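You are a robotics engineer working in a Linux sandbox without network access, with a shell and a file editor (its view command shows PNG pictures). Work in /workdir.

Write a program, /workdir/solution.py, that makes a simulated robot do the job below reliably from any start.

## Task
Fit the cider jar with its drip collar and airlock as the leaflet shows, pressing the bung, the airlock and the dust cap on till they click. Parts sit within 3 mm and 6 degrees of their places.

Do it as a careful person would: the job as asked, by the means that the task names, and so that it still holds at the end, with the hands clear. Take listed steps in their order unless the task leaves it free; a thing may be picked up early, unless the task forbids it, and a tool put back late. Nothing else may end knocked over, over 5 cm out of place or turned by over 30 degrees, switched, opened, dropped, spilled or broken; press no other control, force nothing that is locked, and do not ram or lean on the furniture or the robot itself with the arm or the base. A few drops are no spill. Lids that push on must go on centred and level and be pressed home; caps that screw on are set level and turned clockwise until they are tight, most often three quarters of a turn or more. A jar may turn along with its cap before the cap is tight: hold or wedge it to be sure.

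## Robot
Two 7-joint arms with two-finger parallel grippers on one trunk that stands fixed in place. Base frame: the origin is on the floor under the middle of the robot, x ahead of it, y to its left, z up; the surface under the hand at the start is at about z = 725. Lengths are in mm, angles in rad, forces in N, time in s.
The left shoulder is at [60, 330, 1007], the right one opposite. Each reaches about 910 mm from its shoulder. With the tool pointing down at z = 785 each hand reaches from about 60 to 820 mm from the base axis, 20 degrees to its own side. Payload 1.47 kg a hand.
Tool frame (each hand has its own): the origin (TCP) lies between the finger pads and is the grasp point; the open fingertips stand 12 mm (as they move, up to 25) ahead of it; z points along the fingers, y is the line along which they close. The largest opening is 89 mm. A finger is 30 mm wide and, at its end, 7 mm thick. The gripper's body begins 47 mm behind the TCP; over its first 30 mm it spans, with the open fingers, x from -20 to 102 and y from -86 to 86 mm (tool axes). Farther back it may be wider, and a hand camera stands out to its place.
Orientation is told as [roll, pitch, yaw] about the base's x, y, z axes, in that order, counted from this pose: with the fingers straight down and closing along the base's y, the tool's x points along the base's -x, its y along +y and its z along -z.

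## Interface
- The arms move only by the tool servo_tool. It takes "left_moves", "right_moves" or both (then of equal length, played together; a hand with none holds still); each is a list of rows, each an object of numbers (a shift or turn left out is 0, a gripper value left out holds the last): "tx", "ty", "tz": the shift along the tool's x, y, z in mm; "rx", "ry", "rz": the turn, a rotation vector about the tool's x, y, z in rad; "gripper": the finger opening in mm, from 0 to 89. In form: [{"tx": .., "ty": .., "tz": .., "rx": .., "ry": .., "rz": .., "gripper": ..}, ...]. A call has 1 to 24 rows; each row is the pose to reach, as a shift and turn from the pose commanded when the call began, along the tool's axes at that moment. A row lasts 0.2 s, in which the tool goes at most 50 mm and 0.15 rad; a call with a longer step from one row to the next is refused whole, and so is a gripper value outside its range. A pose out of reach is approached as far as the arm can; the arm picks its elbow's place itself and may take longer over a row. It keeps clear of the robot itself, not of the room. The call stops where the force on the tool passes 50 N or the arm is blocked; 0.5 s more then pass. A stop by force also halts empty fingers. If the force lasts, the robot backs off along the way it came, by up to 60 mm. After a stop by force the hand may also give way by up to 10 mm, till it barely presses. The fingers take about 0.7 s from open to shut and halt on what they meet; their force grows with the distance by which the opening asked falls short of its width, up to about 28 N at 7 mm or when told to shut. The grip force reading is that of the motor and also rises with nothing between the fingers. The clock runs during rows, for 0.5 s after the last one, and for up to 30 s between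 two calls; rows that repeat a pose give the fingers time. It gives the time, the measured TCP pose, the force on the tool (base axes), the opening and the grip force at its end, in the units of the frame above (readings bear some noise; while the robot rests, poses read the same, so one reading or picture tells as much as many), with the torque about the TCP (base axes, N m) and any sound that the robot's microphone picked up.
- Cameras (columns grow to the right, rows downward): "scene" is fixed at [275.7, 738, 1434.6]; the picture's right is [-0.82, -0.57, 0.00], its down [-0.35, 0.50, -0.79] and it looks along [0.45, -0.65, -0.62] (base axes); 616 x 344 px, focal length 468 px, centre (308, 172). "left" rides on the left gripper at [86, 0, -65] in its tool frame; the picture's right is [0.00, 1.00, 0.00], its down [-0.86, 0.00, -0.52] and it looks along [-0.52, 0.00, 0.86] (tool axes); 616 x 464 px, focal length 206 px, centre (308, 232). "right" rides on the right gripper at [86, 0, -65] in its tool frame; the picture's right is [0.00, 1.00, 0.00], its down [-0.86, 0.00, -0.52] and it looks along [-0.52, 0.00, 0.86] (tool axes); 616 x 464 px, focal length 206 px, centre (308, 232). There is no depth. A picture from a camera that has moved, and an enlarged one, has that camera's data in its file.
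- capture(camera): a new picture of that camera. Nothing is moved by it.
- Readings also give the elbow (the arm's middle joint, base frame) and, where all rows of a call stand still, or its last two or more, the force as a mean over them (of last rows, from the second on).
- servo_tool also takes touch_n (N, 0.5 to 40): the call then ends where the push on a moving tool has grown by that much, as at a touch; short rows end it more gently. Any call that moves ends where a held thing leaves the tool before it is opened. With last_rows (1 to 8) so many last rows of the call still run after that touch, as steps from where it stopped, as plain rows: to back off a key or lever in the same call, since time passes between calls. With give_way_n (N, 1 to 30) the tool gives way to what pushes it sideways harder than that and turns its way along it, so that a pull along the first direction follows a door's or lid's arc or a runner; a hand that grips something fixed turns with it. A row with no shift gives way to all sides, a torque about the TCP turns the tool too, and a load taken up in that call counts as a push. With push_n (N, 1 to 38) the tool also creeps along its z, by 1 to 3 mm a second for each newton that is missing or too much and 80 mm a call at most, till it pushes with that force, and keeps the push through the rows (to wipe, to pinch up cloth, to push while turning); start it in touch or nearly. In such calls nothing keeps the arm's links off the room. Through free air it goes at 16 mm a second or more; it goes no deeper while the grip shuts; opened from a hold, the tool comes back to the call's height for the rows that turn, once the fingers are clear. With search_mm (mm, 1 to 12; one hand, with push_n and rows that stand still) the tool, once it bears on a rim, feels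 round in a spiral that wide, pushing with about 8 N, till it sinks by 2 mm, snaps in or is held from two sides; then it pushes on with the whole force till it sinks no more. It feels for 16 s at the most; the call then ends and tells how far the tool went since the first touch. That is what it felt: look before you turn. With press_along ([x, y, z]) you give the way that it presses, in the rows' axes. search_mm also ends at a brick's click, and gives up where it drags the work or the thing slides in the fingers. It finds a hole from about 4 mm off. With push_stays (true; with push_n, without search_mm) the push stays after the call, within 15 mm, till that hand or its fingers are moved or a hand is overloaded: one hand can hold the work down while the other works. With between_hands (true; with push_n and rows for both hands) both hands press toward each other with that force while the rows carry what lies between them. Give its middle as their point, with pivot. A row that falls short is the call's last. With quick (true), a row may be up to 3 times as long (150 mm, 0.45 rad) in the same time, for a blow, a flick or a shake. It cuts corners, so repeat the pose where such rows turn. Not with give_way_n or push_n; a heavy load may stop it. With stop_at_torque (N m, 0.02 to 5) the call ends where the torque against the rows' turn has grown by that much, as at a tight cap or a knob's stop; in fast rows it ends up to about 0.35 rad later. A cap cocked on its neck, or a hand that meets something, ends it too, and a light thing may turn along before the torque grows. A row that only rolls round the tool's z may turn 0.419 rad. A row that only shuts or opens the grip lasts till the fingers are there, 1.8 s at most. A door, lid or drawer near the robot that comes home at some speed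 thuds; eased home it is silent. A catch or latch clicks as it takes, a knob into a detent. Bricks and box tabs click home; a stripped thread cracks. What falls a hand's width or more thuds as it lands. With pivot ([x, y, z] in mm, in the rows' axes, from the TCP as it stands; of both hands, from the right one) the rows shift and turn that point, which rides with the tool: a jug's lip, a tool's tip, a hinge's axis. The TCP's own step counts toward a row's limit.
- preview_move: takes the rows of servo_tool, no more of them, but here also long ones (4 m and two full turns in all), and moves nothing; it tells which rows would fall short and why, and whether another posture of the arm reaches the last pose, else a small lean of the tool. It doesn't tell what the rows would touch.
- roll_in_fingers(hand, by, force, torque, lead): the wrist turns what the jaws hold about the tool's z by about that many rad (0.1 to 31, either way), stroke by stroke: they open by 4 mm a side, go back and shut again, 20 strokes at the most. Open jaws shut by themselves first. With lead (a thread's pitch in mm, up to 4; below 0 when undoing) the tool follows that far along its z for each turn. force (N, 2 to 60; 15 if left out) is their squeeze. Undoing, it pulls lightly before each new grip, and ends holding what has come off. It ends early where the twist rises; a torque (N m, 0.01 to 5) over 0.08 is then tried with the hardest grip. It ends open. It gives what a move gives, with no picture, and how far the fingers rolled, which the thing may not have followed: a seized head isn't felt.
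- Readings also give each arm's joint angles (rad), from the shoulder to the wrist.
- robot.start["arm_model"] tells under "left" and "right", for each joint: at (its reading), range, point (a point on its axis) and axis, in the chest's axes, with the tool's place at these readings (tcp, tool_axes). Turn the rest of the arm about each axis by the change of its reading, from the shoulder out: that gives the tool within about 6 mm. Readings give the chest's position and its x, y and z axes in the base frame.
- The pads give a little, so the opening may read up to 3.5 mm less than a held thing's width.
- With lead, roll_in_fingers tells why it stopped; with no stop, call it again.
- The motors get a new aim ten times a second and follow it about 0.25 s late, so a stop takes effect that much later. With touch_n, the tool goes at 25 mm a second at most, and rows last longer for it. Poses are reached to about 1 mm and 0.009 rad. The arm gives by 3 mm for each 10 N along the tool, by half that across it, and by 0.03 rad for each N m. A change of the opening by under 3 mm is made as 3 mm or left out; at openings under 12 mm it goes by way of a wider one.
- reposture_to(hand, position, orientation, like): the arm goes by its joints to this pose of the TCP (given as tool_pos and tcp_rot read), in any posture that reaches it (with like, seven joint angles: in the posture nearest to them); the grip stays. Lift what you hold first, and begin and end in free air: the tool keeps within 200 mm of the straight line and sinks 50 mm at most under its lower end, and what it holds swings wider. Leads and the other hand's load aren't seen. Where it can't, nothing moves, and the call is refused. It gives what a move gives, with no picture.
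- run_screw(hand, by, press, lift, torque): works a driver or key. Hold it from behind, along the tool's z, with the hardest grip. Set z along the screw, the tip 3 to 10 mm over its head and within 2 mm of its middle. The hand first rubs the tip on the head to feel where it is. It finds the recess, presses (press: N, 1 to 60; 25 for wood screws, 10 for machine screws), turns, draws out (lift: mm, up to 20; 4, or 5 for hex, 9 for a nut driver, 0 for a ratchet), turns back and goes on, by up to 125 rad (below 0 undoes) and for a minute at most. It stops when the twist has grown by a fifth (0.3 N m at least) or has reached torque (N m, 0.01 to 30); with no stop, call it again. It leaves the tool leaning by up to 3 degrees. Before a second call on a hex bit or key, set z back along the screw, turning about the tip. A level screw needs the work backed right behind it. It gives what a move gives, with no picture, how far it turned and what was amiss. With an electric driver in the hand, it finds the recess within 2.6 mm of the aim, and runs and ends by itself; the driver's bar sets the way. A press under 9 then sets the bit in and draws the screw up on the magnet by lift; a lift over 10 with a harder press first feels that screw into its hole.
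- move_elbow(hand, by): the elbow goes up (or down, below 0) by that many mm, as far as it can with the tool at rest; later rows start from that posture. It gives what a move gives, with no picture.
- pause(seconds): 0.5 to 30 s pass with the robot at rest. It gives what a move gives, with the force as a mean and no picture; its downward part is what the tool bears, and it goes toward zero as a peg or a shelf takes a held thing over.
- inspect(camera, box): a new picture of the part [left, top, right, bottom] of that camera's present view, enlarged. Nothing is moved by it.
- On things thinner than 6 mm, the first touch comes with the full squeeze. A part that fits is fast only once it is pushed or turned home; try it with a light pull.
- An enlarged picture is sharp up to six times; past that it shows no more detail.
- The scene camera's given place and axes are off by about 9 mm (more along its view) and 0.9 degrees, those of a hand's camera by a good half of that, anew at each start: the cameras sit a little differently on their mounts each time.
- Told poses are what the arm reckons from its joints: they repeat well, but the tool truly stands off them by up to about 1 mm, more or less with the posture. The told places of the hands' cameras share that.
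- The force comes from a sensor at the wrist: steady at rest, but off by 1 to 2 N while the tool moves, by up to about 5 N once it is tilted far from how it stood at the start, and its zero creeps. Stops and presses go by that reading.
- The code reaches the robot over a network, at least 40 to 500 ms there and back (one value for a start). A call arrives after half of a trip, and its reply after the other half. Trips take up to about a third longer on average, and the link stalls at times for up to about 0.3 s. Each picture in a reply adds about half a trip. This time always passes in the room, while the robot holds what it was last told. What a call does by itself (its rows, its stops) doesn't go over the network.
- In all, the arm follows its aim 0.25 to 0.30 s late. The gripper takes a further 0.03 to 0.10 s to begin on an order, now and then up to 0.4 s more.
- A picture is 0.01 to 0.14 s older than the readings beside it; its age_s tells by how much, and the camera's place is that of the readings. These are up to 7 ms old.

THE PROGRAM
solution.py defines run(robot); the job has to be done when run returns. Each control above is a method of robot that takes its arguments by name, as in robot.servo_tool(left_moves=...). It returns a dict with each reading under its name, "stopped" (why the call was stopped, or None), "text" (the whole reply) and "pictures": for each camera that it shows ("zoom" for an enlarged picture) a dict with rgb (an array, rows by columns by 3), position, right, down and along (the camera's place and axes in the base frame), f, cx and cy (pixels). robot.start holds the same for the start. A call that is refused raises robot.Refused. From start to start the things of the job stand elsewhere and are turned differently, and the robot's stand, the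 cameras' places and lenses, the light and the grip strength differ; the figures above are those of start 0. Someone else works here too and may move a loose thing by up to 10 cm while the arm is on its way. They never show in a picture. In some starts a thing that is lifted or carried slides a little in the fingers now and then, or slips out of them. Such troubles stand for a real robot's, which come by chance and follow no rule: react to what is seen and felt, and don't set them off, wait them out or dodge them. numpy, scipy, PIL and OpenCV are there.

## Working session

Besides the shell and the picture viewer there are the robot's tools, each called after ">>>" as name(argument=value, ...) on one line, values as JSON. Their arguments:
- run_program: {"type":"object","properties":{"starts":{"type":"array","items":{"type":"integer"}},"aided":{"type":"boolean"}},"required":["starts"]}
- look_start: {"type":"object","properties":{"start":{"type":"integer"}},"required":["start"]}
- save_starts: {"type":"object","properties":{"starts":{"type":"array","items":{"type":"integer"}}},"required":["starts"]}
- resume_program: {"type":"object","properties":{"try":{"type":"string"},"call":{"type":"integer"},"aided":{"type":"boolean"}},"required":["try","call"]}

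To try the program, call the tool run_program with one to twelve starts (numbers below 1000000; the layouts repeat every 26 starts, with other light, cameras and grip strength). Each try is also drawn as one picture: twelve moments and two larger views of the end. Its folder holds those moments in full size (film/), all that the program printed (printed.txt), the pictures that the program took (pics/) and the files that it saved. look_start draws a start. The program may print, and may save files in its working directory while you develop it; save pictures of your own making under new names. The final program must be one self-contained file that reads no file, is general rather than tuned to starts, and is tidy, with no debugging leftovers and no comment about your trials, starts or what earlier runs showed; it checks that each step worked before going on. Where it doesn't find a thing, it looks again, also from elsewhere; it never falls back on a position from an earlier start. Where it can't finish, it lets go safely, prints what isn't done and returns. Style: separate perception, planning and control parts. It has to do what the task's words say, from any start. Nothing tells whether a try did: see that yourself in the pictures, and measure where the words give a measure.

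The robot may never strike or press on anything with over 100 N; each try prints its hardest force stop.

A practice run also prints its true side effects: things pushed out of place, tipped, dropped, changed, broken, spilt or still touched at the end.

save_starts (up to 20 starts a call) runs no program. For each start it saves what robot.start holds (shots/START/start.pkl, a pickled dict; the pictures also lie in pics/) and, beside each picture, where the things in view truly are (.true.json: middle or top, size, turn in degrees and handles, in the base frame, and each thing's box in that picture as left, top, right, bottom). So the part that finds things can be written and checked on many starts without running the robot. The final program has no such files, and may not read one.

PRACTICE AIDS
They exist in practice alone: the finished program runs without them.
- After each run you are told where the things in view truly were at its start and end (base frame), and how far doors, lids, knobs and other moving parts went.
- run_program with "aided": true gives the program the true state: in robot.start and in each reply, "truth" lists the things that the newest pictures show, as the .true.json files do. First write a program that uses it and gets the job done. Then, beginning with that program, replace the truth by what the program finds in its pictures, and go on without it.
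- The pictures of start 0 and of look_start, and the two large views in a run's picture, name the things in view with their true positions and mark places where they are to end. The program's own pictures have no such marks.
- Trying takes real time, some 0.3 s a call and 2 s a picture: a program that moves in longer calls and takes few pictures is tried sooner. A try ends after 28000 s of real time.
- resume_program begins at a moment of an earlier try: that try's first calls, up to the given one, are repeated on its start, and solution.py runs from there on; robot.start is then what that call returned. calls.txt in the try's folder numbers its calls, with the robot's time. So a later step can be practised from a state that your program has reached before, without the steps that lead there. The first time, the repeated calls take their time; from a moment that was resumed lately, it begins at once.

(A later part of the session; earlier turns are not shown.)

```bash
cd /workdir && cat dev/src/e_plan.py dev/src/f_hand.py
```

```text
# ======================================================================================
# Planning: grasps, stances and routes
# ======================================================================================

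PITCHES = np.arange(-12, 12) * math.pi / 12
AZIMUTHS = np.arange(32) * math.pi / 16
PLAY = 14.0         # the fingers open this much wider than a part
WIDE = 70.0         # their opening for looking out between them
HOVER = 70.0        # a hand comes in from this far above
MARGINS = (18.0, 7.0)       # routes keep this clear of everything: where they can, and at least
PARK = (300, 340, 1110, 0.2)        # x, y to the arm's own side, z and the tool's tilt
LOOKOUTS = ((430, 340, 1080, 0.54), (780, 330, 1070, 0.6), (760, 80, 1070, 0.6),
            (430, 110, 1080, 0.54))


@lru_cache
def post(chain, spot):
    """An arm's posture for a spot high above the table."""
    x, y, z, tilt = spot
    return chain.easiest(pose((x, y * chain.outward, z), leaning(0, tilt)))


def parked_spheres(chain):
    """Centres and radii of spheres that cover a parked arm and its hand."""
    posture = post(chain, PARK)
    arm, (centres, radii) = chain.spheres(posture), hand_spheres([FULL_OPENING])
    return (np.vstack([arm[0], apply(chain.tool(posture), [*centres[radii > 0], (0, 0, -10)])]),
            np.concatenate([arm[1], radii[radii > 0], [55]]))


def finger_points(opening):
    return np.array([(x, y, z) for low, high in finger_boxes(opening)
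                     for x in (low[0], 0, high[0]) for y in (low[1], high[1])
                     for z in (low[2], high[2])])


def hand_spheres(openings, held=None):
    """Centres and radii of spheres that cover the hand and its load, in the tool frame."""
    knuckle = max(openings) / 4 + 45
    bulk = np.array([(0, 0, -112, 44), (0, 0, -70, 27), (-35, 0, -103, 22), (55, 0, -102, 24),
                     *((x, side * y, z, r) for side in (1, -1) for x, y, z, r in
                       ((0, 27, -70, 26), (0, knuckle, -68, 19), (86, 14, -73, 24)))])
    points = [finger_points(opening) for opening in openings]
    if held is not None:
        points += [held.circle(r, z, 10)[0] for r, z in held.shape.outside]
    points = np.vstack(points)
    return np.vstack([bulk[:, :3], points]), np.append(bulk[:, 3], np.zeros(len(points)))


def way_out(tool):
    """The most upward direction in which open fingers slide clear of a part."""
    return unit(UP - tool[..., 2:3, 1] * tool[..., :3, 1])


class Obstacles:
    """The surveyed heights, the table's sides, known bodies and the other arm."""

    def __init__(self, survey, bodies, spheres):
        self.bodies, self.spheres = bodies, spheres
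        self.sides = survey.low[1] - 30, survey.high[1] + 30
        heights = np.where(GRID[..., 0] < survey.low[0] + 30, TABLE, survey.heights)
        self.levels = np.arange(TABLE + 10, TALLEST + 1, 10, dtype=np.float32)
        self.planes = np.dstack([
            np.minimum(cv2.distanceTransform((heights <= level - 10).astype(np.uint8), cv2.DIST_L2, 5), 40)
            for level in self.levels]) * CELL

    def distance(self, points):
        """The distance from some points to the nearest obstacle other than the table."""
        above = np.maximum(points[..., 2:].astype(np.float32) - self.levels, 0)
        distance = np.sqrt((in_grid(self.planes, points) ** 2 + above ** 2).min(-1)) - 5
        distance = np.minimum(distance, np.minimum(points[..., 1] - self.sides[0],
                                                   self.sides[1] - points[..., 1]))
        for body in self.bodies:
            distance = np.minimum(distance, body.distance(points))
        for centre, radius in zip(*self.spheres):
            distance = np.minimum(distance, np.linalg.norm(points - centre, axis=-1) - radius - 10)
        return distance

    def free_places(self, near, count):
        """Roomy places on the table for setting a part down, the handiest first."""
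        places = GRID[40:100:3, ::3].reshape(-1, 2)
        room = self.distance(on_level(places, TABLE + 5))
        costs = (np.maximum(130 - room, 0) ** 2 / 12 + np.linalg.norm(places - near[:2], axis=1) / 3
                 + np.linalg.norm(places - (540, 0), axis=1))
        chosen = []
        for _ in range(count):
            chosen.append(places[costs.argmin()])
            costs[np.linalg.norm(places - chosen[-1], axis=1) < 120] = np.inf
        return chosen


@lru_cache
def contact_map(shape, pitch):
    """Places for a part's middle between the fingers, and how well the pads hold it at each."""
    tip = fingertip(2 * shape.radius)
    centres = np.stack(np.meshgrid(np.arange(-39, 40.0), 0.0, np.arange(-30, 35.0) + tip), -1)
    centres = centres.reshape(-1, 3)
    heights = np.arange(0.5, shape.height)
    wall = heights[shape.distance(np.full_like(heights, shape.radius), heights) < 1.6]
    x, _, z = (centres[:, None] + (wall[:, None] - shape.height / 2) * held_axis(pitch)).T
    inside = np.min([15 - abs(x), tip - z, z - tip + 36], axis=0)
    quality = np.clip(inside, 0, 7).sum(0)
    off_middle = np.linalg.norm(centres - (0, 0, tip - 12), axis=1)
    return centres, np.minimum(quality, 130) - 0.02 * off_middle ** 2, quality


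def held_axis(pitch):
    return np.array([math.sin(pitch), 0.0, -math.cos(pitch)])


def best_hold(shape, pitch, floors):
    """The best pose for a part in the tool frame, and its quality, that keeps the fingers above
    some floors, each a normal in the tool frame and a depth under the part's middle."""
    centres, merit, quality = contact_map(shape, pitch)
    corners = np.vstack([finger_points(2 * shape.radius + play) for play in (0, PLAY)])
    for normal, depth in floors:
        merit = np.where(centres @ normal - depth <= (corners @ normal).min(), merit, -np.inf)
    best, axis = merit.argmax(), held_axis(pitch)
    return (Body(shape, centres[best] - shape.height / 2 * axis, axis),
            quality[best] * np.isfinite(merit[best]))


def aligned(axes, held, body):
    """The tool pose, turned least from some axes, that puts a held part in the place of a body."""
    axis = axes @ held.axis
    axes = turn(unit(np.cross(axis, body.axis)) * angle_between(axis, body.axis)) @ axes
    return pose(body.foot - axes @ held.foot, axes)


def holding(held, body, azimuth):
    """The tool pose that puts a held part in the place of a body, from one of the sides round it."""
    side = np.cross(body.axis, UP) if abs(body.axis[2]) < 0.99 else np.cross(body.axis, (1, 0, 0))
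    frame = np.column_stack([np.cross(unit(side), body.axis), unit(side), body.axis])
    return aligned(frame @ leaning(azimuth, math.atan2(held.axis[0], -held.axis[2])), held, body)


def hold_depth(held):
    """How deep the fingers take a part into its host, or over it."""
    if held.shape is FLOAT:
        free = ((finger_points(2 * FLOAT.radius) - held.foot) @ held.axis).min()
        return float(np.clip(free - 3, 12, 30))
    return SEATS[held.shape].depth - 3 * (held.shape is CAP)


def pressing_holds(shape):
    """An opening, and a part's poses in the tool frame, for pressing on it from above.

    The cap is pressed in its middle with one corner of a fingertip, so that no lever acts on the
    bung; the other parts are pressed on their rims with both fingertips."""
    if shape is CAP:
        contacts = [((-14.6, side * 6.6, fingertip(0) - 0.4), unit((0.94, -0.2 * side, -0.26)))
                    for side in (1, -1)]
        return 0.0, [Body(shape, point - shape.height * axis, axis) for point, axis in contacts]
    opening = 28.0 if shape is AIRLOCK else 14.0
    return opening, [Body(shape, (fingertip(opening) + shape.height) * UP, -UP)]


def sighting_hold(shape):
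    """A part's pose in the tool frame for a look at it from above."""
    return Body(shape, np.array([25.0, 0.0, 54.0 + shape.height]), -UP)


CUP_HOLD = Body(AIRLOCK, np.array([-51.0, 0.0, 12.0]), held_axis(math.pi / 2))  # under the cap


def in_stages(postures):
    """The way through some postures, cut into moves that the arm will follow closely."""
    return [stage for a, b in zip(postures, postures[1:])
            for stage in np.linspace(a, b, 1 + math.ceil(np.abs(b - a).max() / 0.8))[1:]]


@dataclass(frozen=True, eq=False)
class Stance:
    """A tool pose, the posture to take it in, and the part that the hand holds there."""
    cost: float
    tool: np.ndarray
    posture: np.ndarray
    held: Body

    @property
    def body(self):
        return self.held.moved(self.tool)


class Planner:
    """Plans for one arm among obstacles."""

    def __init__(self, chain, obstacles):
        self.chain, self.obstacles = chain, obstacles

    def _clearances(self, centres, radii):
        return self.obstacles.distance(centres) - radii, centres[..., 2] - radii - TABLE

    def stances(self, tools, helds, openings, extra=0.0):
        """The usable ones of some tool poses, the best first."""
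        if not len(tools):
            return []
        tools = np.array(tools)
        centres, radii = hand_spheres(openings)
        centres = centres @ tools[:, :3, :3].transpose(0, 2, 1) + tools[:, None, :3, 3]
        costs = np.zeros(len(tools)) + extra
        for back in (0, 25, 50, HOVER):
            room, height = self._clearances(centres + back * way_out(tools)[:, None], radii)
            tight = np.maximum(18 - np.where(radii > 0, np.minimum(room, height), room + 6), 0)
            costs += (tight ** 2 * np.where(radii > 0, 1 / 300, 1 / 6000)).sum(1)
            costs[(room.min(1) < 0.5) | (height.min(1) < 1)] = np.inf
        usable = np.flatnonzero(np.isfinite(costs))
        postures = self.chain.postures(tools[usable])
        strains = self.chain.strain(postures)
        order = np.argsort(strains, axis=1)[:, :24:2]
        postures = np.nan_to_num(np.take_along_axis(postures, order[..., None], 1))
        room = np.minimum(*self._clearances(*self.chain.spheres(postures))).min(-1)
        strains = (np.take_along_axis(strains, order, 1) + np.maximum(25 - room, 0) ** 2 / 500
                   + np.where(room < 0, np.inf, 0))
        found = [Stance(costs[i] + strain.min(), tools[i], posture[strain.argmin()], helds[i])
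                 for i, strain, posture in zip(usable, strains, postures) if strain.min() < np.inf]
        return sorted(found, key=lambda stance: stance.cost)

    def placings(self, held, bodies, openings=None):
        """Stances that put a held part in the place of one of some bodies."""
        tools = [holding(held, body, azimuth) for body in bodies
                 for azimuth in (AZIMUTHS if abs(body.axis[2]) > 0.7 else (0, math.pi))]
        tools = [tool for tool in tools if tool[2, 2] < 0.35]
        width = 2 * held.shape.radius
        return self.stances(tools, [held] * len(tools), openings or (width, width + PLAY))

    def grasps(self, body, pitch, floor):
        """Stances that take a body at a pitch, with the fingers above a floor of its next place."""
        shape, tools, helds, costs = body.shape, [], [], []
        for azimuth in AZIMUTHS:
            up = holding(Body(shape, np.zeros(3), held_axis(pitch)), body, azimuth)[2, :3]
            if up[2] > 0.1 or up[0] < -0.65:
                continue
            held, quality = best_hold(shape, pitch, [floor, (up, body.centre[2] - TABLE - 2)])
            if quality > 14:
                tools.append(holding(held, body, azimuth))
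                helds.append(held)
                costs.append(15 / quality + 2 * up[1] ** 2 + 2 * min(up[0], 0) ** 2)
        width = 2 * shape.radius
        return self.stances(tools, helds, (width, width + PLAY), np.array(costs))

    def _room_along(self, start, goal, spheres):
        """The least clearance at each of some postures between two."""
        postures = np.linspace(start, goal, 2 + int(np.abs(goal - start).max() / 0.03))
        tools = self.chain.tool(postures)
        centres = spheres[0] @ tools[:, :3, :3].transpose(0, 2, 1) + tools[:, None, :3, 3]
        hand = np.minimum(*self._clearances(centres, spheres[1])).min(1)
        return np.minimum(hand, np.minimum(*self._clearances(*self.chain.spheres(postures))).min(1) + 15)

    def route(self, start, goal, opening, held=None):
        """Postures that lead clear of everything from one posture to another, or None."""
        spheres = hand_spheres([opening], held)
        for margin, stops in itertools.product(MARGINS, ([], [post(self.chain, LOOKOUTS[0])])):
            way = self._way(start, stops, goal, spheres, margin)
            if way:
                return in_stages(way)
        return None

    def _way(self, start, stops, goal, spheres, margin):
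        """The lowest way up, across and down that keeps a margin, or as much as its ends have."""
        margins = [min(margin, self._room_along(end, end, spheres).min() - 4) for end in (start, goal)]

        def lifts(posture, least):
            found = [(0, posture)]
            for height in (40, 80, 130, 190, 260, 330):
                higher = self.chain.follow(found[-1][1], raised(self.chain.tool(posture), height), 3)
                if higher is None or self._room_along(posture, higher, spheres).min() < least:
                    break
                found.append((height, higher))
            return found

        pairs = itertools.product(*map(lifts, (start, goal), margins))
        for (_, first), (_, last) in sorted(pairs, key=lambda pair: pair[0][0] + pair[1][0]):
            way = [first, *stops, last]
            room = np.concatenate([self._room_along(a, b, spheres) for a, b in zip(way, way[1:])])
            growth = 3 * np.arange(len(room))
            needed = np.minimum(margins[0] + growth, margins[1] + growth[::-1])
            if (room >= np.minimum(needed, margin)).all():
                return [start, *way, goal]
        return None

    def route_to(self, start, stance, tool, opening, held=None):
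        """A route to a tool pose near a stance, from which a straight move leads to the stance."""
        goal = self.chain.follow(stance.posture, tool)
        return None if goal is None else self.route(start, goal, opening, held)


def fitting_options(planner, body, jar):
    """Ways for one arm to take a part straight to its seat: (cost, grasp stance)."""
    shape, seat, options = body.shape, SEATS[body.shape], []
    for pitch in PITCHES[(PITCHES > -0.3) & (PITCHES < 1.85)]:
        grasps = planner.grasps(body, pitch, (held_axis(pitch), shape.height / 2 - seat.free))
        ends = grasps and planner.placings(grasps[0].held, [release_pose(grasps[0].held, jar)])
        options += [(grasp.cost + end.cost + 0.6 * (pitch - seat.pitch) ** 2, grasp)
                    for grasp in grasps[:4] for end in ends[:1]]
    return options


def release_pose(held, jar):
    """Where a held part is when the fingers let it go."""
    body = seated(held.shape, jar)
    return upright(held.shape, body.at(SEATS[held.shape].depth - hold_depth(held)))


def staging_kinds(shape):
    return ("lying",) if shape is AIRLOCK else ("upright", "lying")


def resting_poses(shape, places, kind):
    if kind == "lying":
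        return [lying(shape, place, azimuth) for place in places for azimuth in AZIMUTHS[::2]]
    return [standing(shape, place, 1 if kind == "upright" else -1) for place in places]


def staging_options(planner, body, kind):
    """Ways for one arm to set a part down elsewhere, upright or lying: (cost, grasp stance)."""
    shape, options = body.shape, []
    goals = resting_poses(shape, planner.obstacles.free_places(body.centre, 3), kind)
    for pitch, side in itertools.product(PITCHES, (0, math.pi) if kind == "lying" else (0,)):
        up = holding(Body(shape, np.zeros(3), held_axis(pitch)), goals[0], side)[2, :3]
        if up[2] > -0.3 or up[0] < -0.65:
            continue
        grasps = planner.grasps(body, pitch, (up, goals[0].centre[2] - TABLE - 2))
        ends = grasps and planner.placings(grasps[0].held, goals)
        options += [(grasp.cost + end.cost, grasp) for grasp in grasps[:4] for end in ends[:1]]
    return options


# ======================================================================================
# Control: one arm with its gripper and camera
# ======================================================================================

class Setback(Exception):
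    """A step did not go as planned."""


class Hand:
    """Carries out moves and takes pictures; raises Setback where a move is cut short."""

    def __init__(self, robot, side, sounds):
        self.robot, self.side = robot, side
        self.sounds = sounds            # every snap and pop that either hand has heard
        self.chain = Chain(robot.start["arm_model"][side], robot.start["chest position"])
        self.reply = robot.start
        self.mount = CAMERA
        self.bias = pose()              # the tool as pictures place it, against the readings
        self.free_force = np.zeros(3)
        self.held = None                # the part between the fingers, in the tool frame
        self.earlier = 0                # so many of the sounds came before the present push

    def reading(self, name):
        return np.array(self.reply[f"{self.side}_{name}"], float)

    @property
    def pose(self):
        axes = Rotation.from_euler("xyz", self.reading("tcp_rot")).as_matrix() @ FINGERS_DOWN
        return pose(self.reading("tool_pos"), axes) @ self.bias

    @property
    def posture(self):
        return self.reading("joint angles") * self.chain.signs

    @property
    def opening(self):
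        return float(self.reading("gripper_width"))

    def _call(self, control, **arguments):
        """Runs a control of the robot; tells whether it ended at a touch that was asked for."""
        try:
            self.reply = control(**arguments)
        except self.robot.Refused as refusal:
            raise Setback(f"a move was refused: {refusal}") from refusal
        self.sounds += re.findall("snap|pop", self.reply.get("heard") or "")
        if self.held and self.opening < 2 * self.held.shape.radius - 6:
            self.held = None
            raise Setback("it left the fingers")
        reason = self.reply["stopped"]
        if not reason or ("left the tool" in reason and not self.held):     # it was only pressed on
            return False
        if "as much as was asked" not in reason:
            raise Setback(reason)
        return True

    def _servo(self, rows, **options):
        return self._call(self.robot.servo_tool, **{f"{self.side}_moves": rows}, **options)

    @staticmethod
    def _row(shift, spin=(0.0, 0.0, 0.0)):
        return dict(zip(("tx", "ty", "tz", "rx", "ry", "rz"), map(float, (*shift, *spin))))

    def travel(self, postures):
        self.bias = pose()
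        for posture in postures:
            tool = self.chain.tool(posture)
            self._call(self.robot.reposture_to, hand=self.side, position=tool[:3, 3].tolist(),
                       orientation=roll_pitch_yaw(tool[:3, :3] @ FINGERS_DOWN),
                       like=(posture * self.chain.signs).tolist())

    def move(self, target, stride=15.0, touch=None):
        """Goes straight to a pose, `stride` mm to a row; tells whether a touch ended the move."""
        distance, angle = gap(self.pose, target)
        count = max(1, math.ceil(distance / stride), math.ceil(angle / 0.06))
        if count > 22:
            middle, = between(self.pose, target, [0.5])
            return self.move(middle, stride, touch) or self.move(target, stride, touch)
        change = inverse(self.pose) @ target
        shares = [*np.arange(1, count) / count, 1, 1, 1]
        rows = [self._row(share * change[:3, 3], share * turn_vector(change[:3, :3]))
                for share in shares]
        return self._servo(rows, **({"touch_n": touch} if touch else {}))

    def withdraw(self, distance=HOVER):
        self.move(shifted(self.pose, distance * way_out(self.pose)))

    def nudge(self, shift):
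        """Shifts the pose last asked for, in base axes; gives the push on the tool at the end."""
        self._servo([self._row(np.asarray(shift, float) @ self.pose[:3, :3])] * 3)
        return self.reading("mean force") - self.free_force

    def tare(self):
        """Takes the present force as that of free air, and starts to listen anew."""
        self.free_force = self.free_force + self.nudge((0, 0, 0))
        self.earlier = len(self.sounds)

    def push(self, floor, limit, click=np.inf):
        """Pushes down in steps till a click, a height or a force, most gently where the click is
        due; gives the shift that takes the load off again.

        A sideways force would lever the bung out, so the steps give way to it, and they lean
        toward the shoulder, from which the yielding joints let the tool drift."""
        inward = unit((self.chain.shoulder - self.pose[:3, 3]) * (1, 1, 0))
        asked, force = self.pose[:3, 3], np.zeros(3)
        for _ in range(70):
            if self.heard("snap", "pop") or self.pose[2, 3] < floor or force[2] > limit:
                break
            depth = 0.6 if click < force[2] < click + 6 else 1.5
            step = 0.22 * force * (1, 1, 0) + depth * (0.15 * inward - UP)
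            asked, force = asked + step, self.nudge(step)
        return self.pose[:3, 3] - asked

    def sink(self, floor):
        """Goes down to a height by feel, letting light contacts guide it, till a click at most."""
        for _ in range(4):
            if not self.move(raised(self.pose, floor - self.pose[2, 3]), 2.0, touch=3):
                break
            touched = self.pose[2, 3]
            if touched < floor + 4 or self.heard("snap"):
                break
            self.nudge(self.push(touched - 3, 6.0))
            if self.pose[2, 3] > touched - 2:
                break

    def heard(self, *sounds):
        return any(sound in self.sounds[self.earlier:] for sound in sounds)

    def grip(self, opening):
        self._servo([{"gripper": float(np.clip(opening, 0, FULL_OPENING))}])

    def grasp(self, held):
        width = 2 * held.shape.radius
        self.grip(width - 9)
        if not width - 6 < self.opening < width + 2.5:
            self.grip(width + PLAY)
            raise Setback("the fingers did not close on it")
        self.held = held

    def release(self):
        width, self.held = 2 * self.held.shape.radius, None
        self.grip(width + PLAY)

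    def view(self):
        return self._seen(self.robot.capture(camera=self.side)["pictures"][self.side])

    def close_view(self, point, size):
        """An enlarged view of about `size` mm round a point."""
        return self._seen(self._enlarged(point, size))

    def outlook(self, tool):
        """A view that tells what lies in sight from a tool pose, without a true picture."""
        picture = taken_from(self.robot.start["pictures"][self.side], tool)
        return View(picture, self.mount, self.opening)

    def _seen(self, picture):
        view = View(picture, self.mount, self.opening + 0.1)
        self.bias = self.bias @ inverse(self.pose) @ view.tool
        return view

    def _enlarged(self, point, size):
        whole = self.outlook(self.pose)
        height = whole.size[1]
        half = whole.size / height * np.clip(size * whole.scale(point) / 2, height / 14, height / 2 - 1)
        centre = np.clip(whole.project(point), half, whole.size - half)
        box = [int(edge) for edge in (*(centre - half), *(centre + half))]
        return self.robot.inspect(camera=self.side, box=box)["pictures"]["zoom"]

    def calibrate(self):
        """Finds where the camera truly sits; tells whether the pictures bore that out."""
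        pictures, openings = [], []
        for opening in (25, 70):
            self.grip(opening)
            pictures.append(self._enlarged(apply(self.pose, (0, 0, 5)), max(65, opening + 15)))
            openings.append(self.opening + 0.1)
        self.mount, fit = calibrate_mount(pictures, openings)
        return fit.support > 0.55
```

```bash
cd /workdir && cat dev/src/g_bench.py
```

```text
# ======================================================================================
# Control: both arms at the bench, and what they know of it
# ======================================================================================

SURE = 15.0         # the evidence that a fit needs to be believed


class Bench:
    """Sends one arm at a time over the table, the other one parked, and finds things with it."""

    def __init__(self, robot):
        self.sounds = []
        self.hands = [Hand(robot, side, self.sounds) for side in ("left", "right")]
        self.lookouts = list(itertools.product(self.hands, LOOKOUTS))
        self.tints = {}
        self.survey = None
        self.jar = None
        self.fitted = []

    @property
    def stack(self):
        """The jar and the parts that are home on it."""
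        return [seated(shape, self.jar) for shape in (JAR, *self.fitted)] if self.jar else []

    @property
    def carrier(self):
        return next((hand for hand in self.hands if hand.held), None)

    @property
    def clicks(self):
        """How many fits have snapped in and not popped out again."""
        return self.sounds.count("snap") - self.sounds.count("pop")

    def other(self, hand):
        return self.hands[hand is self.hands[0]]

    def planner(self, hand, *bodies):
        spheres = parked_spheres(self.other(hand).chain)
        return Planner(hand.chain, Obstacles(self.survey, [*self.stack, *bodies], spheres))

    def go_to_spot(self, hand, spot):
        goal = post(hand.chain, spot)
        if np.abs(hand.posture - goal).max() < 0.1:
            return
        if spot is not PARK:
            self.go_to_spot(self.other(hand), PARK)
        route = self.survey and self.planner(hand).route(hand.posture, goal, hand.opening, hand.held)
        if not route and hand.pose[2, 3] < TALLEST + 35:
            hand.move(raised(hand.pose, TALLEST + 45 - hand.pose[2, 3]), touch=8)
        hand.travel(route or in_stages([hand.posture, goal]))

    def go_near(self, hand, stance, tool, opening, *bodies):
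        """Travels to a tool pose near a stance; tells whether there was a way."""
        route = self.planner(hand, *bodies).route_to(hand.posture, stance, tool, opening, hand.held)
        if route is None:
            return False
        self.go_to_spot(self.other(hand), PARK)
        if not hand.held:
            hand.grip(opening)
        hand.travel(route)
        return True

    def reach_for(self, body, holds, opening, height):
        """Takes the handiest arm to a height above where it has a body on the jar at one of some
        poses in its tool frame; gives the hand and the stance."""
        clear = upright(body.shape, body.foot + 6 * UP)
        options = [(hand, stance) for hand in self.hands for hold in holds
                   for stance in self.planner(hand, body).placings(hold, [clear], (opening,))[:3]]
        for hand, stance in sorted(options, key=lambda option: option[1].cost):
            if self.go_near(hand, stance, raised(stance.tool, height), WIDE, body):
                return hand, stance
        raise Setback("no arm gets at the top of the jar")

    def park(self):
        for hand in self.hands:
            self.go_to_spot(hand, PARK)

    def calibrate(self):
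        self.park()
        for hand in self.hands:
            for spot in LOOKOUTS:
                self.go_to_spot(hand, spot)
                if hand.calibrate():
                    break

    def look_round(self):
        """Surveys the table from all lookouts and finds the jar."""
        sortings = []
        for hand, spot in self.lookouts:
            self.go_to_spot(hand, spot)
            if not hand.held and hand.opening < 65:
                hand.grip(WIDE)
            view = hand.view()
            if hand not in self.tints:
                self.tints[hand] = table_tint(view)
            sortings.append(Colours(view, self.tints[hand]))
        self.survey, self.jar = Survey(sortings), None
        firm = self.fitted[:1]
        unsure = PARTS[len(firm):len(self.fitted) + 1]
        self.jar = self._search(JAR, lambda view, place: recognise_jar(view, place, firm, unsure))
        if self.jar is None:
            raise Setback("the jar was not found")
        self.survey.spot(PARTS[len(self.fitted) + bool(self.carrier):], self.stack)

    def find_on_table(self, shape):
        """A part on the table, or None."""
        return self._search(shape, lambda view, place: recognise_part(view, shape, place, self.stack))

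    def find_on_jar(self, shape, hand=None):
        """A part on the jar, or None: as a hand sees it from where it is, else from right above."""
        home = seated(shape, self.jar)
        if hand is None:
            highest = upright(shape, home.at(SEATS[shape].depth))
            hand, _ = self.reach_for(highest, [sighting_hold(shape)], WIDE, 0)
        view = hand.close_view(home.top, 110)
        return self._confirmed(hand, view, *recognise_on_jar(view, home, self.stack))

    def _search(self, shape, recognise):
        """Looks closely at a thing's likely places, from one lookout after another."""
        height = JAR.height + 8 * len(self.fitted) if shape is JAR else 15.0
        for rank, place in itertools.product(range(3), self.survey.places.get(shape, ())):
            point = np.append(place[:2], TABLE + height)
            hand, spot = self.lookouts[self.survey.best_views(shape, point, self.stack)[rank]]
            self.go_to_spot(hand, spot)
            view = hand.close_view(point, 130)
            body = self._confirmed(hand, view, *recognise(view, place))
            if body:
                self.survey.clear(body)
                return body
        return None

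    def _confirmed(self, hand, view, body, fit):
        """A fitted body if both its edges and its colour bear it out, else None."""
        coloured = colour_share(view, self.tints[hand], body, self.stack) > 0.25
        return body if fit.evidence > SURE and coloured else None
```

```bash
cd /workdir && cat dev/src/h_job.py
```

```text
# ======================================================================================
# The job
# ======================================================================================

PRESS_LIMIT = 36.0
MOST_SETBACKS = 8       # for one part
SUNK = 2.7              # a part this far under its seat stands on a loose bung


def view_size(shape):
    return max(2 * shape.radius, shape.height) + 40


class Job:
    """Fits the parts in the leaflet's order, and checks each before it goes on."""

    def __init__(self, robot):
        self.bench = Bench(robot)
        self.surveyed = False
        self.brought = set()        # parts that a hand has had over the jar

    def run(self):
        try:
            self.bench.calibrate()
            for shape in PARTS:
                if not self.fit(shape):
                    break
                self.bench.fitted.append(shape)
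            self.finish()
        except Setback as setback:
            print(f"Stopped: {setback}")
        missing = [shape.name for shape in PARTS if shape not in self.bench.fitted]
        print(f"Not fitted: {', '.join(missing)}." if missing else "All parts are fitted.")

    def fit(self, shape):
        """Takes the next step that a part needs till it is home; after a setback, looks afresh."""
        bench, body, setbacks = self.bench, None, 0
        clicks = sum(SEATS[part].force > 0 for part in (*bench.fitted, shape))
        for _ in range(30):
            try:
                if not self.surveyed:
                    bench.look_round()
                    self.surveyed = True
                if bench.carrier:
                    body = self.deliver(bench.carrier)
                elif body is None:
                    body = self.locate(shape)
                elif not self.in_seat(body):
                    body = self.fetch(body)
                elif SEATS[shape].force and bench.clicks < clicks:
                    body = self.secure(body)
                else:
                    return True
            except Setback as setback:
                print(f"{shape.name}: {setback}")
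                body, self.surveyed, setbacks = None, False, setbacks + 1
                self.back_off()
                if setbacks == MOST_SETBACKS:
                    break
        return False

    def locate(self, shape):
        searches = [self.bench.find_on_table, self.bench.find_on_jar]
        for search in searches[::-1] if shape in self.brought else searches:
            body = search(shape)
            if body:
                return body
        raise Setback("it was not found")

    def in_seat(self, body):
        """Whether a part is home, or far enough in for pressing."""
        seat = SEATS[body.shape]
        aside, above = seated(body.shape, self.bench.jar).polar(body.centre)
        above -= body.shape.height / 2
        highest, steepest = (seat.depth - 4, 0.2) if seat.force else (3.5, 0.11)
        return aside < 5 and body.tilt < steepest and -7 < above < highest

    def back_off(self):
        for hand in self.bench.hands:
            if hand.pose[2, 3] < TALLEST:
                with contextlib.suppress(Setback):
                    hand.withdraw(40)

    def finish(self):
        if self.bench.carrier:
            self.set_down(self.bench.carrier)
        self.bench.park()

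    def fetch(self, body):
        """Picks a part up: so that it can be fitted, else so that it can be set down better."""
        bench = self.bench
        planners = [(hand, bench.planner(hand)) for hand in bench.hands]
        for kind in (None, *staging_kinds(body.shape)):
            options = [(cost, grasp, hand) for hand, planner in planners for cost, grasp in
                       (staging_options(planner, body, kind) if kind
                        else fitting_options(planner, body, bench.jar))]
            for _, grasp, hand in sorted(options, key=lambda option: option[0])[:8]:
                hover = shifted(grasp.tool, HOVER * way_out(grasp.tool))
                if bench.go_near(hand, grasp, hover, 2 * body.shape.radius + PLAY, body):
                    return self.pick(hand, grasp)
        raise Setback("no arm can take it where it lies")

    def pick(self, hand, grasp):
        body = grasp.body
        for reach in (9.0, 3.0):
            view = hand.close_view(body.centre, view_size(body.shape))
            body, fit = refit_resting(view, body, self.bench.stack, reach)
            if fit.evidence < SURE:
                raise Setback("it is not where it was")
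            tool = aligned(grasp.tool[:3, :3], grasp.held, body)
            if hand.move(tool, 5.0, touch=5):
                if gap(hand.pose, tool)[0] > 4:
                    raise Setback("the fingers met something on the way to it")
                hand.withdraw(2)
        hand.grasp(body.moved(inverse(hand.pose)))
        hand.withdraw()
        self.check_hold(hand)

    def check_hold(self, hand, view=None):
        """Measures how the part sits between the fingers."""
        held = hand.held
        view = view or hand.close_view(apply(hand.pose, held.centre), view_size(held.shape))
        held, fit = fit_in_hand(view, hand.held)
        if fit.support < 0.7:
            held, fit = best_of([(held, fit), fit_in_hand(view, hand.held, 16.0, 0.6)])
        if fit.evidence < SURE:
            raise Setback("it can't be made out between the fingers")
        hand.held = held

    def deliver(self, hand):
        """Takes the held part to its seat, else back to the table; gives it as seen on the jar."""
        bench, shape = self.bench, hand.held.shape
        for _ in range(4):
            stance = self.approach_jar(hand)
            if stance is None:
                break
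            self.brought.add(shape)
            self.check_hold(hand)
            if self.insert(hand, stance):
                hand.release()
                hand.withdraw(55)
                return bench.find_on_jar(shape, hand)
        return self.set_down(hand)

    def approach_jar(self, hand):
        """Brings the held part over the jar so that its host is in sight; gives the last stance."""
        bench, held = self.bench, hand.held
        host = [body for body in bench.stack if body.shape is SEATS[held.shape].host]
        for stance in bench.planner(hand).placings(held, [release_pose(held, bench.jar)])[:5]:
            back = -heading(bearing(stance.tool[:3, 0] + stance.tool[:3, 2]))
            above = raised(stance.tool, hold_depth(held) + 22)

            def sight(tool):
                others = [held.moved(tool), *(body for body in bench.stack if body.shape is not host[0].shape)]
                return len(visible_edges(hand.outlook(tool), host, others).points)

            for tool in sorted((shifted(above, step * back) for step in (0, 25, 50)), key=sight)[::-1]:
                if bench.go_near(hand, stance, tool, hand.opening):
                    return stance
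        return None

    def sight_host(self, hand, view, host, reach):
        """Fits what the held part goes into; gives it and the fit."""
        shapes = {host.shape, JAR} if host.shape is BUNG else {host.shape}
        shift = pose(host.foot - seated(host.shape, self.bench.jar).foot)
        stack = sorted((body.moved(shift) for body in self.bench.stack),
                       key=lambda body: body.shape is not host.shape)
        others = [hand.held.moved(view.tool), *(body for body in stack if body.shape not in shapes)]
        (host, *_), fit = fit_upright(view, [body for body in stack if body.shape in shapes], others, reach)
        return host, fit

    def insert(self, hand, stance):
        """Aims the held part at its host by sight and lowers it in; tells whether it went in."""
        bench, shape, axes = self.bench, hand.held.shape, stance.tool[:3, :3]
        seat = SEATS[shape]
        host = seated(seat.host, bench.jar)
        host, fit = self.sight_host(hand, hand.close_view(host.top, 90), host, 9.0)
        if fit.evidence < SURE:
            raise Setback("the jar is not where it was")
        if seat.host is not AIRLOCK:
            bench.jar = standing(JAR, host.foot)
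        for height in (11.0, 6.0):
            if not self.usable(hand, stance):
                return False
            tool = aligned(axes, hand.held, upright(shape, host.top + height * UP))
            if hand.move(tool, 5.0, touch=5):
                raise Setback("the hand met something above the jar")
            view = hand.close_view(apply(hand.pose, hand.held.at(shape.height / 3)), view_size(shape) + 10)
            self.check_hold(hand, view)
            if shape is not CAP:
                nearer, fit = self.sight_host(hand, view, host, 2.0)
                if fit.evidence < -SURE:
                    raise Setback("the jar is not where it was")
                host = nearer if fit.evidence > SURE else host
        entry = aligned(axes, hand.held, upright(shape, host.top))
        hand.move(raised(entry, 2.5), 2.0)
        if self.lower(hand, entry[2, 3]):
            return True
        hand.move(raised(hand.pose, entry[2, 3] + 22 - hand.pose[2, 3]), 4.0)
        return False

    def usable(self, hand, stance):
        """Whether a planned stance still serves, now that the part has moved in the fingers."""
        held = hand.held
        tool = aligned(stance.tool[:3, :3], held, release_pose(held, self.bench.jar))
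        openings = 2 * held.shape.radius + np.array([0, PLAY])
        return (gap(stance.tool, tool)[1] < 0.25 and hand.chain.follow(hand.posture, tool) is not None
                and bool(self.bench.planner(hand).stances([tool], [held], openings)))

    def lower(self, hand, mouth):
        """Lowers the held part by feel from where it enters its host, and presses it home."""
        shape = hand.held.shape
        floor = mouth - hold_depth(hand.held)
        hand.tare()
        hand.sink(floor - 3 * (shape is COLLAR))
        inside = hand.pose[2, 3] < floor + 4.5 or hand.heard("snap")
        if inside and shape in (BUNG, AIRLOCK):
            hand.push(floor - 4.5, PRESS_LIMIT, SEATS[shape].force)
        return inside

    def secure(self, body):
        """Makes a part that lies in its seat click; gives it as seen afterwards."""
        bench, shape = self.bench, body.shape
        steps = [self.press, self.fetch if shape is BUNG else self.reseat]
        loose = bench.sounds[-1:] == ["pop"] or self.sinkage(body) > SUNK
        for step in steps[::-1] if loose else steps:
            heard = len(bench.sounds)
            body = step(body)
            if body is None or len(bench.sounds) > heard:
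                break
        return body

    def sinkage(self, body):
        return seated(body.shape, self.bench.jar).centre[2] - body.centre[2]

    def sight_on_jar(self, hand, body, others):
        body, fit = fit_freely(hand.close_view(body.top, 110), body, others, 5.0, 0.1)
        if fit.evidence < SURE:
            raise Setback("it is not where it was")
        return body

    def press(self, body):
        """Presses on a part from above with the fingertips."""
        bench, shape = self.bench, body.shape
        opening, holds = pressing_holds(shape)
        hand, stance = bench.reach_for(body, holds, opening, 30)
        body = self.sight_on_jar(hand, body, bench.stack)
        contact = aligned(stance.tool[:3, :3], stance.held, upright(shape, body.top - shape.height * UP))
        hand.grip(opening)
        for height in (14.0, 6.0):
            hand.move(raised(contact, height), 5.0, touch=5)
        hand.tare()
        floor = contact[2, 3] - (body.foot[2] - seated(shape, bench.jar).foot[2]) - 10
        hand.move(raised(hand.pose, floor - hand.pose[2, 3]), 1.5, touch=2)
        hand.nudge(hand.push(floor, PRESS_LIMIT, SEATS[shape].force) + 3 * UP)
        hand.move(raised(hand.pose, 45))
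        hand.grip(WIDE)
        return bench.find_on_jar(shape, hand)

    def reseat(self, body):
        """Lifts the airlock, and with it a bung that has popped loose, and presses them in anew."""
        bench, shape = self.bench, body.shape
        hand, stance = bench.reach_for(seated(AIRLOCK, bench.jar), [CUP_HOLD], WIDE, HOVER)
        hand.move(stance.tool, 5.0, touch=5)
        body = self.sight_on_jar(hand, body, [])
        airlock = Body(AIRLOCK, body.at(SEATS[AIRLOCK].height - SEATS[shape].height), body.axis)
        sinkage, axes = self.sinkage(airlock), stance.tool[:3, :3]
        hand.move(aligned(axes, CUP_HOLD, airlock), 3.0)
        home = aligned(axes, CUP_HOLD, upright(AIRLOCK, airlock.foot + sinkage * UP))
        try:
            hand.grip(2 * AIRLOCK.radius - 9)
            if not hand.move(raised(home, 8), 2.0, touch=12 if sinkage > SUNK else 6):
                hand.tare()
                hand.push(home[2, 3] - 6, PRESS_LIMIT, SEATS[BUNG].force)
        finally:
            hand.grip(WIDE)
        hand.withdraw()
        return bench.find_on_jar(shape, hand)

    def set_down(self, hand):
        """Sets the held part down on a free place of the table."""
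        bench, held = self.bench, hand.held
        planner = bench.planner(hand)
        places = planner.obstacles.free_places(hand.pose[:3, 3], 3)
        for kind in staging_kinds(held.shape):
            for stance in planner.placings(held, resting_poses(held.shape, places, kind))[:8]:
                if bench.go_near(hand, stance, raised(stance.tool, 45), hand.opening):
                    self.check_hold(hand)
                    tool = aligned(stance.tool[:3, :3], hand.held, stance.body)
                    hand.move(raised(tool, 12), 5.0, touch=5) or hand.move(raised(tool, -5), 2.0, touch=3)
                    hand.release()
                    hand.withdraw()
                    self.surveyed = False
                    return None
        raise Setback("there is no way to set it down")


def run(robot):
    Job(robot).run()
```

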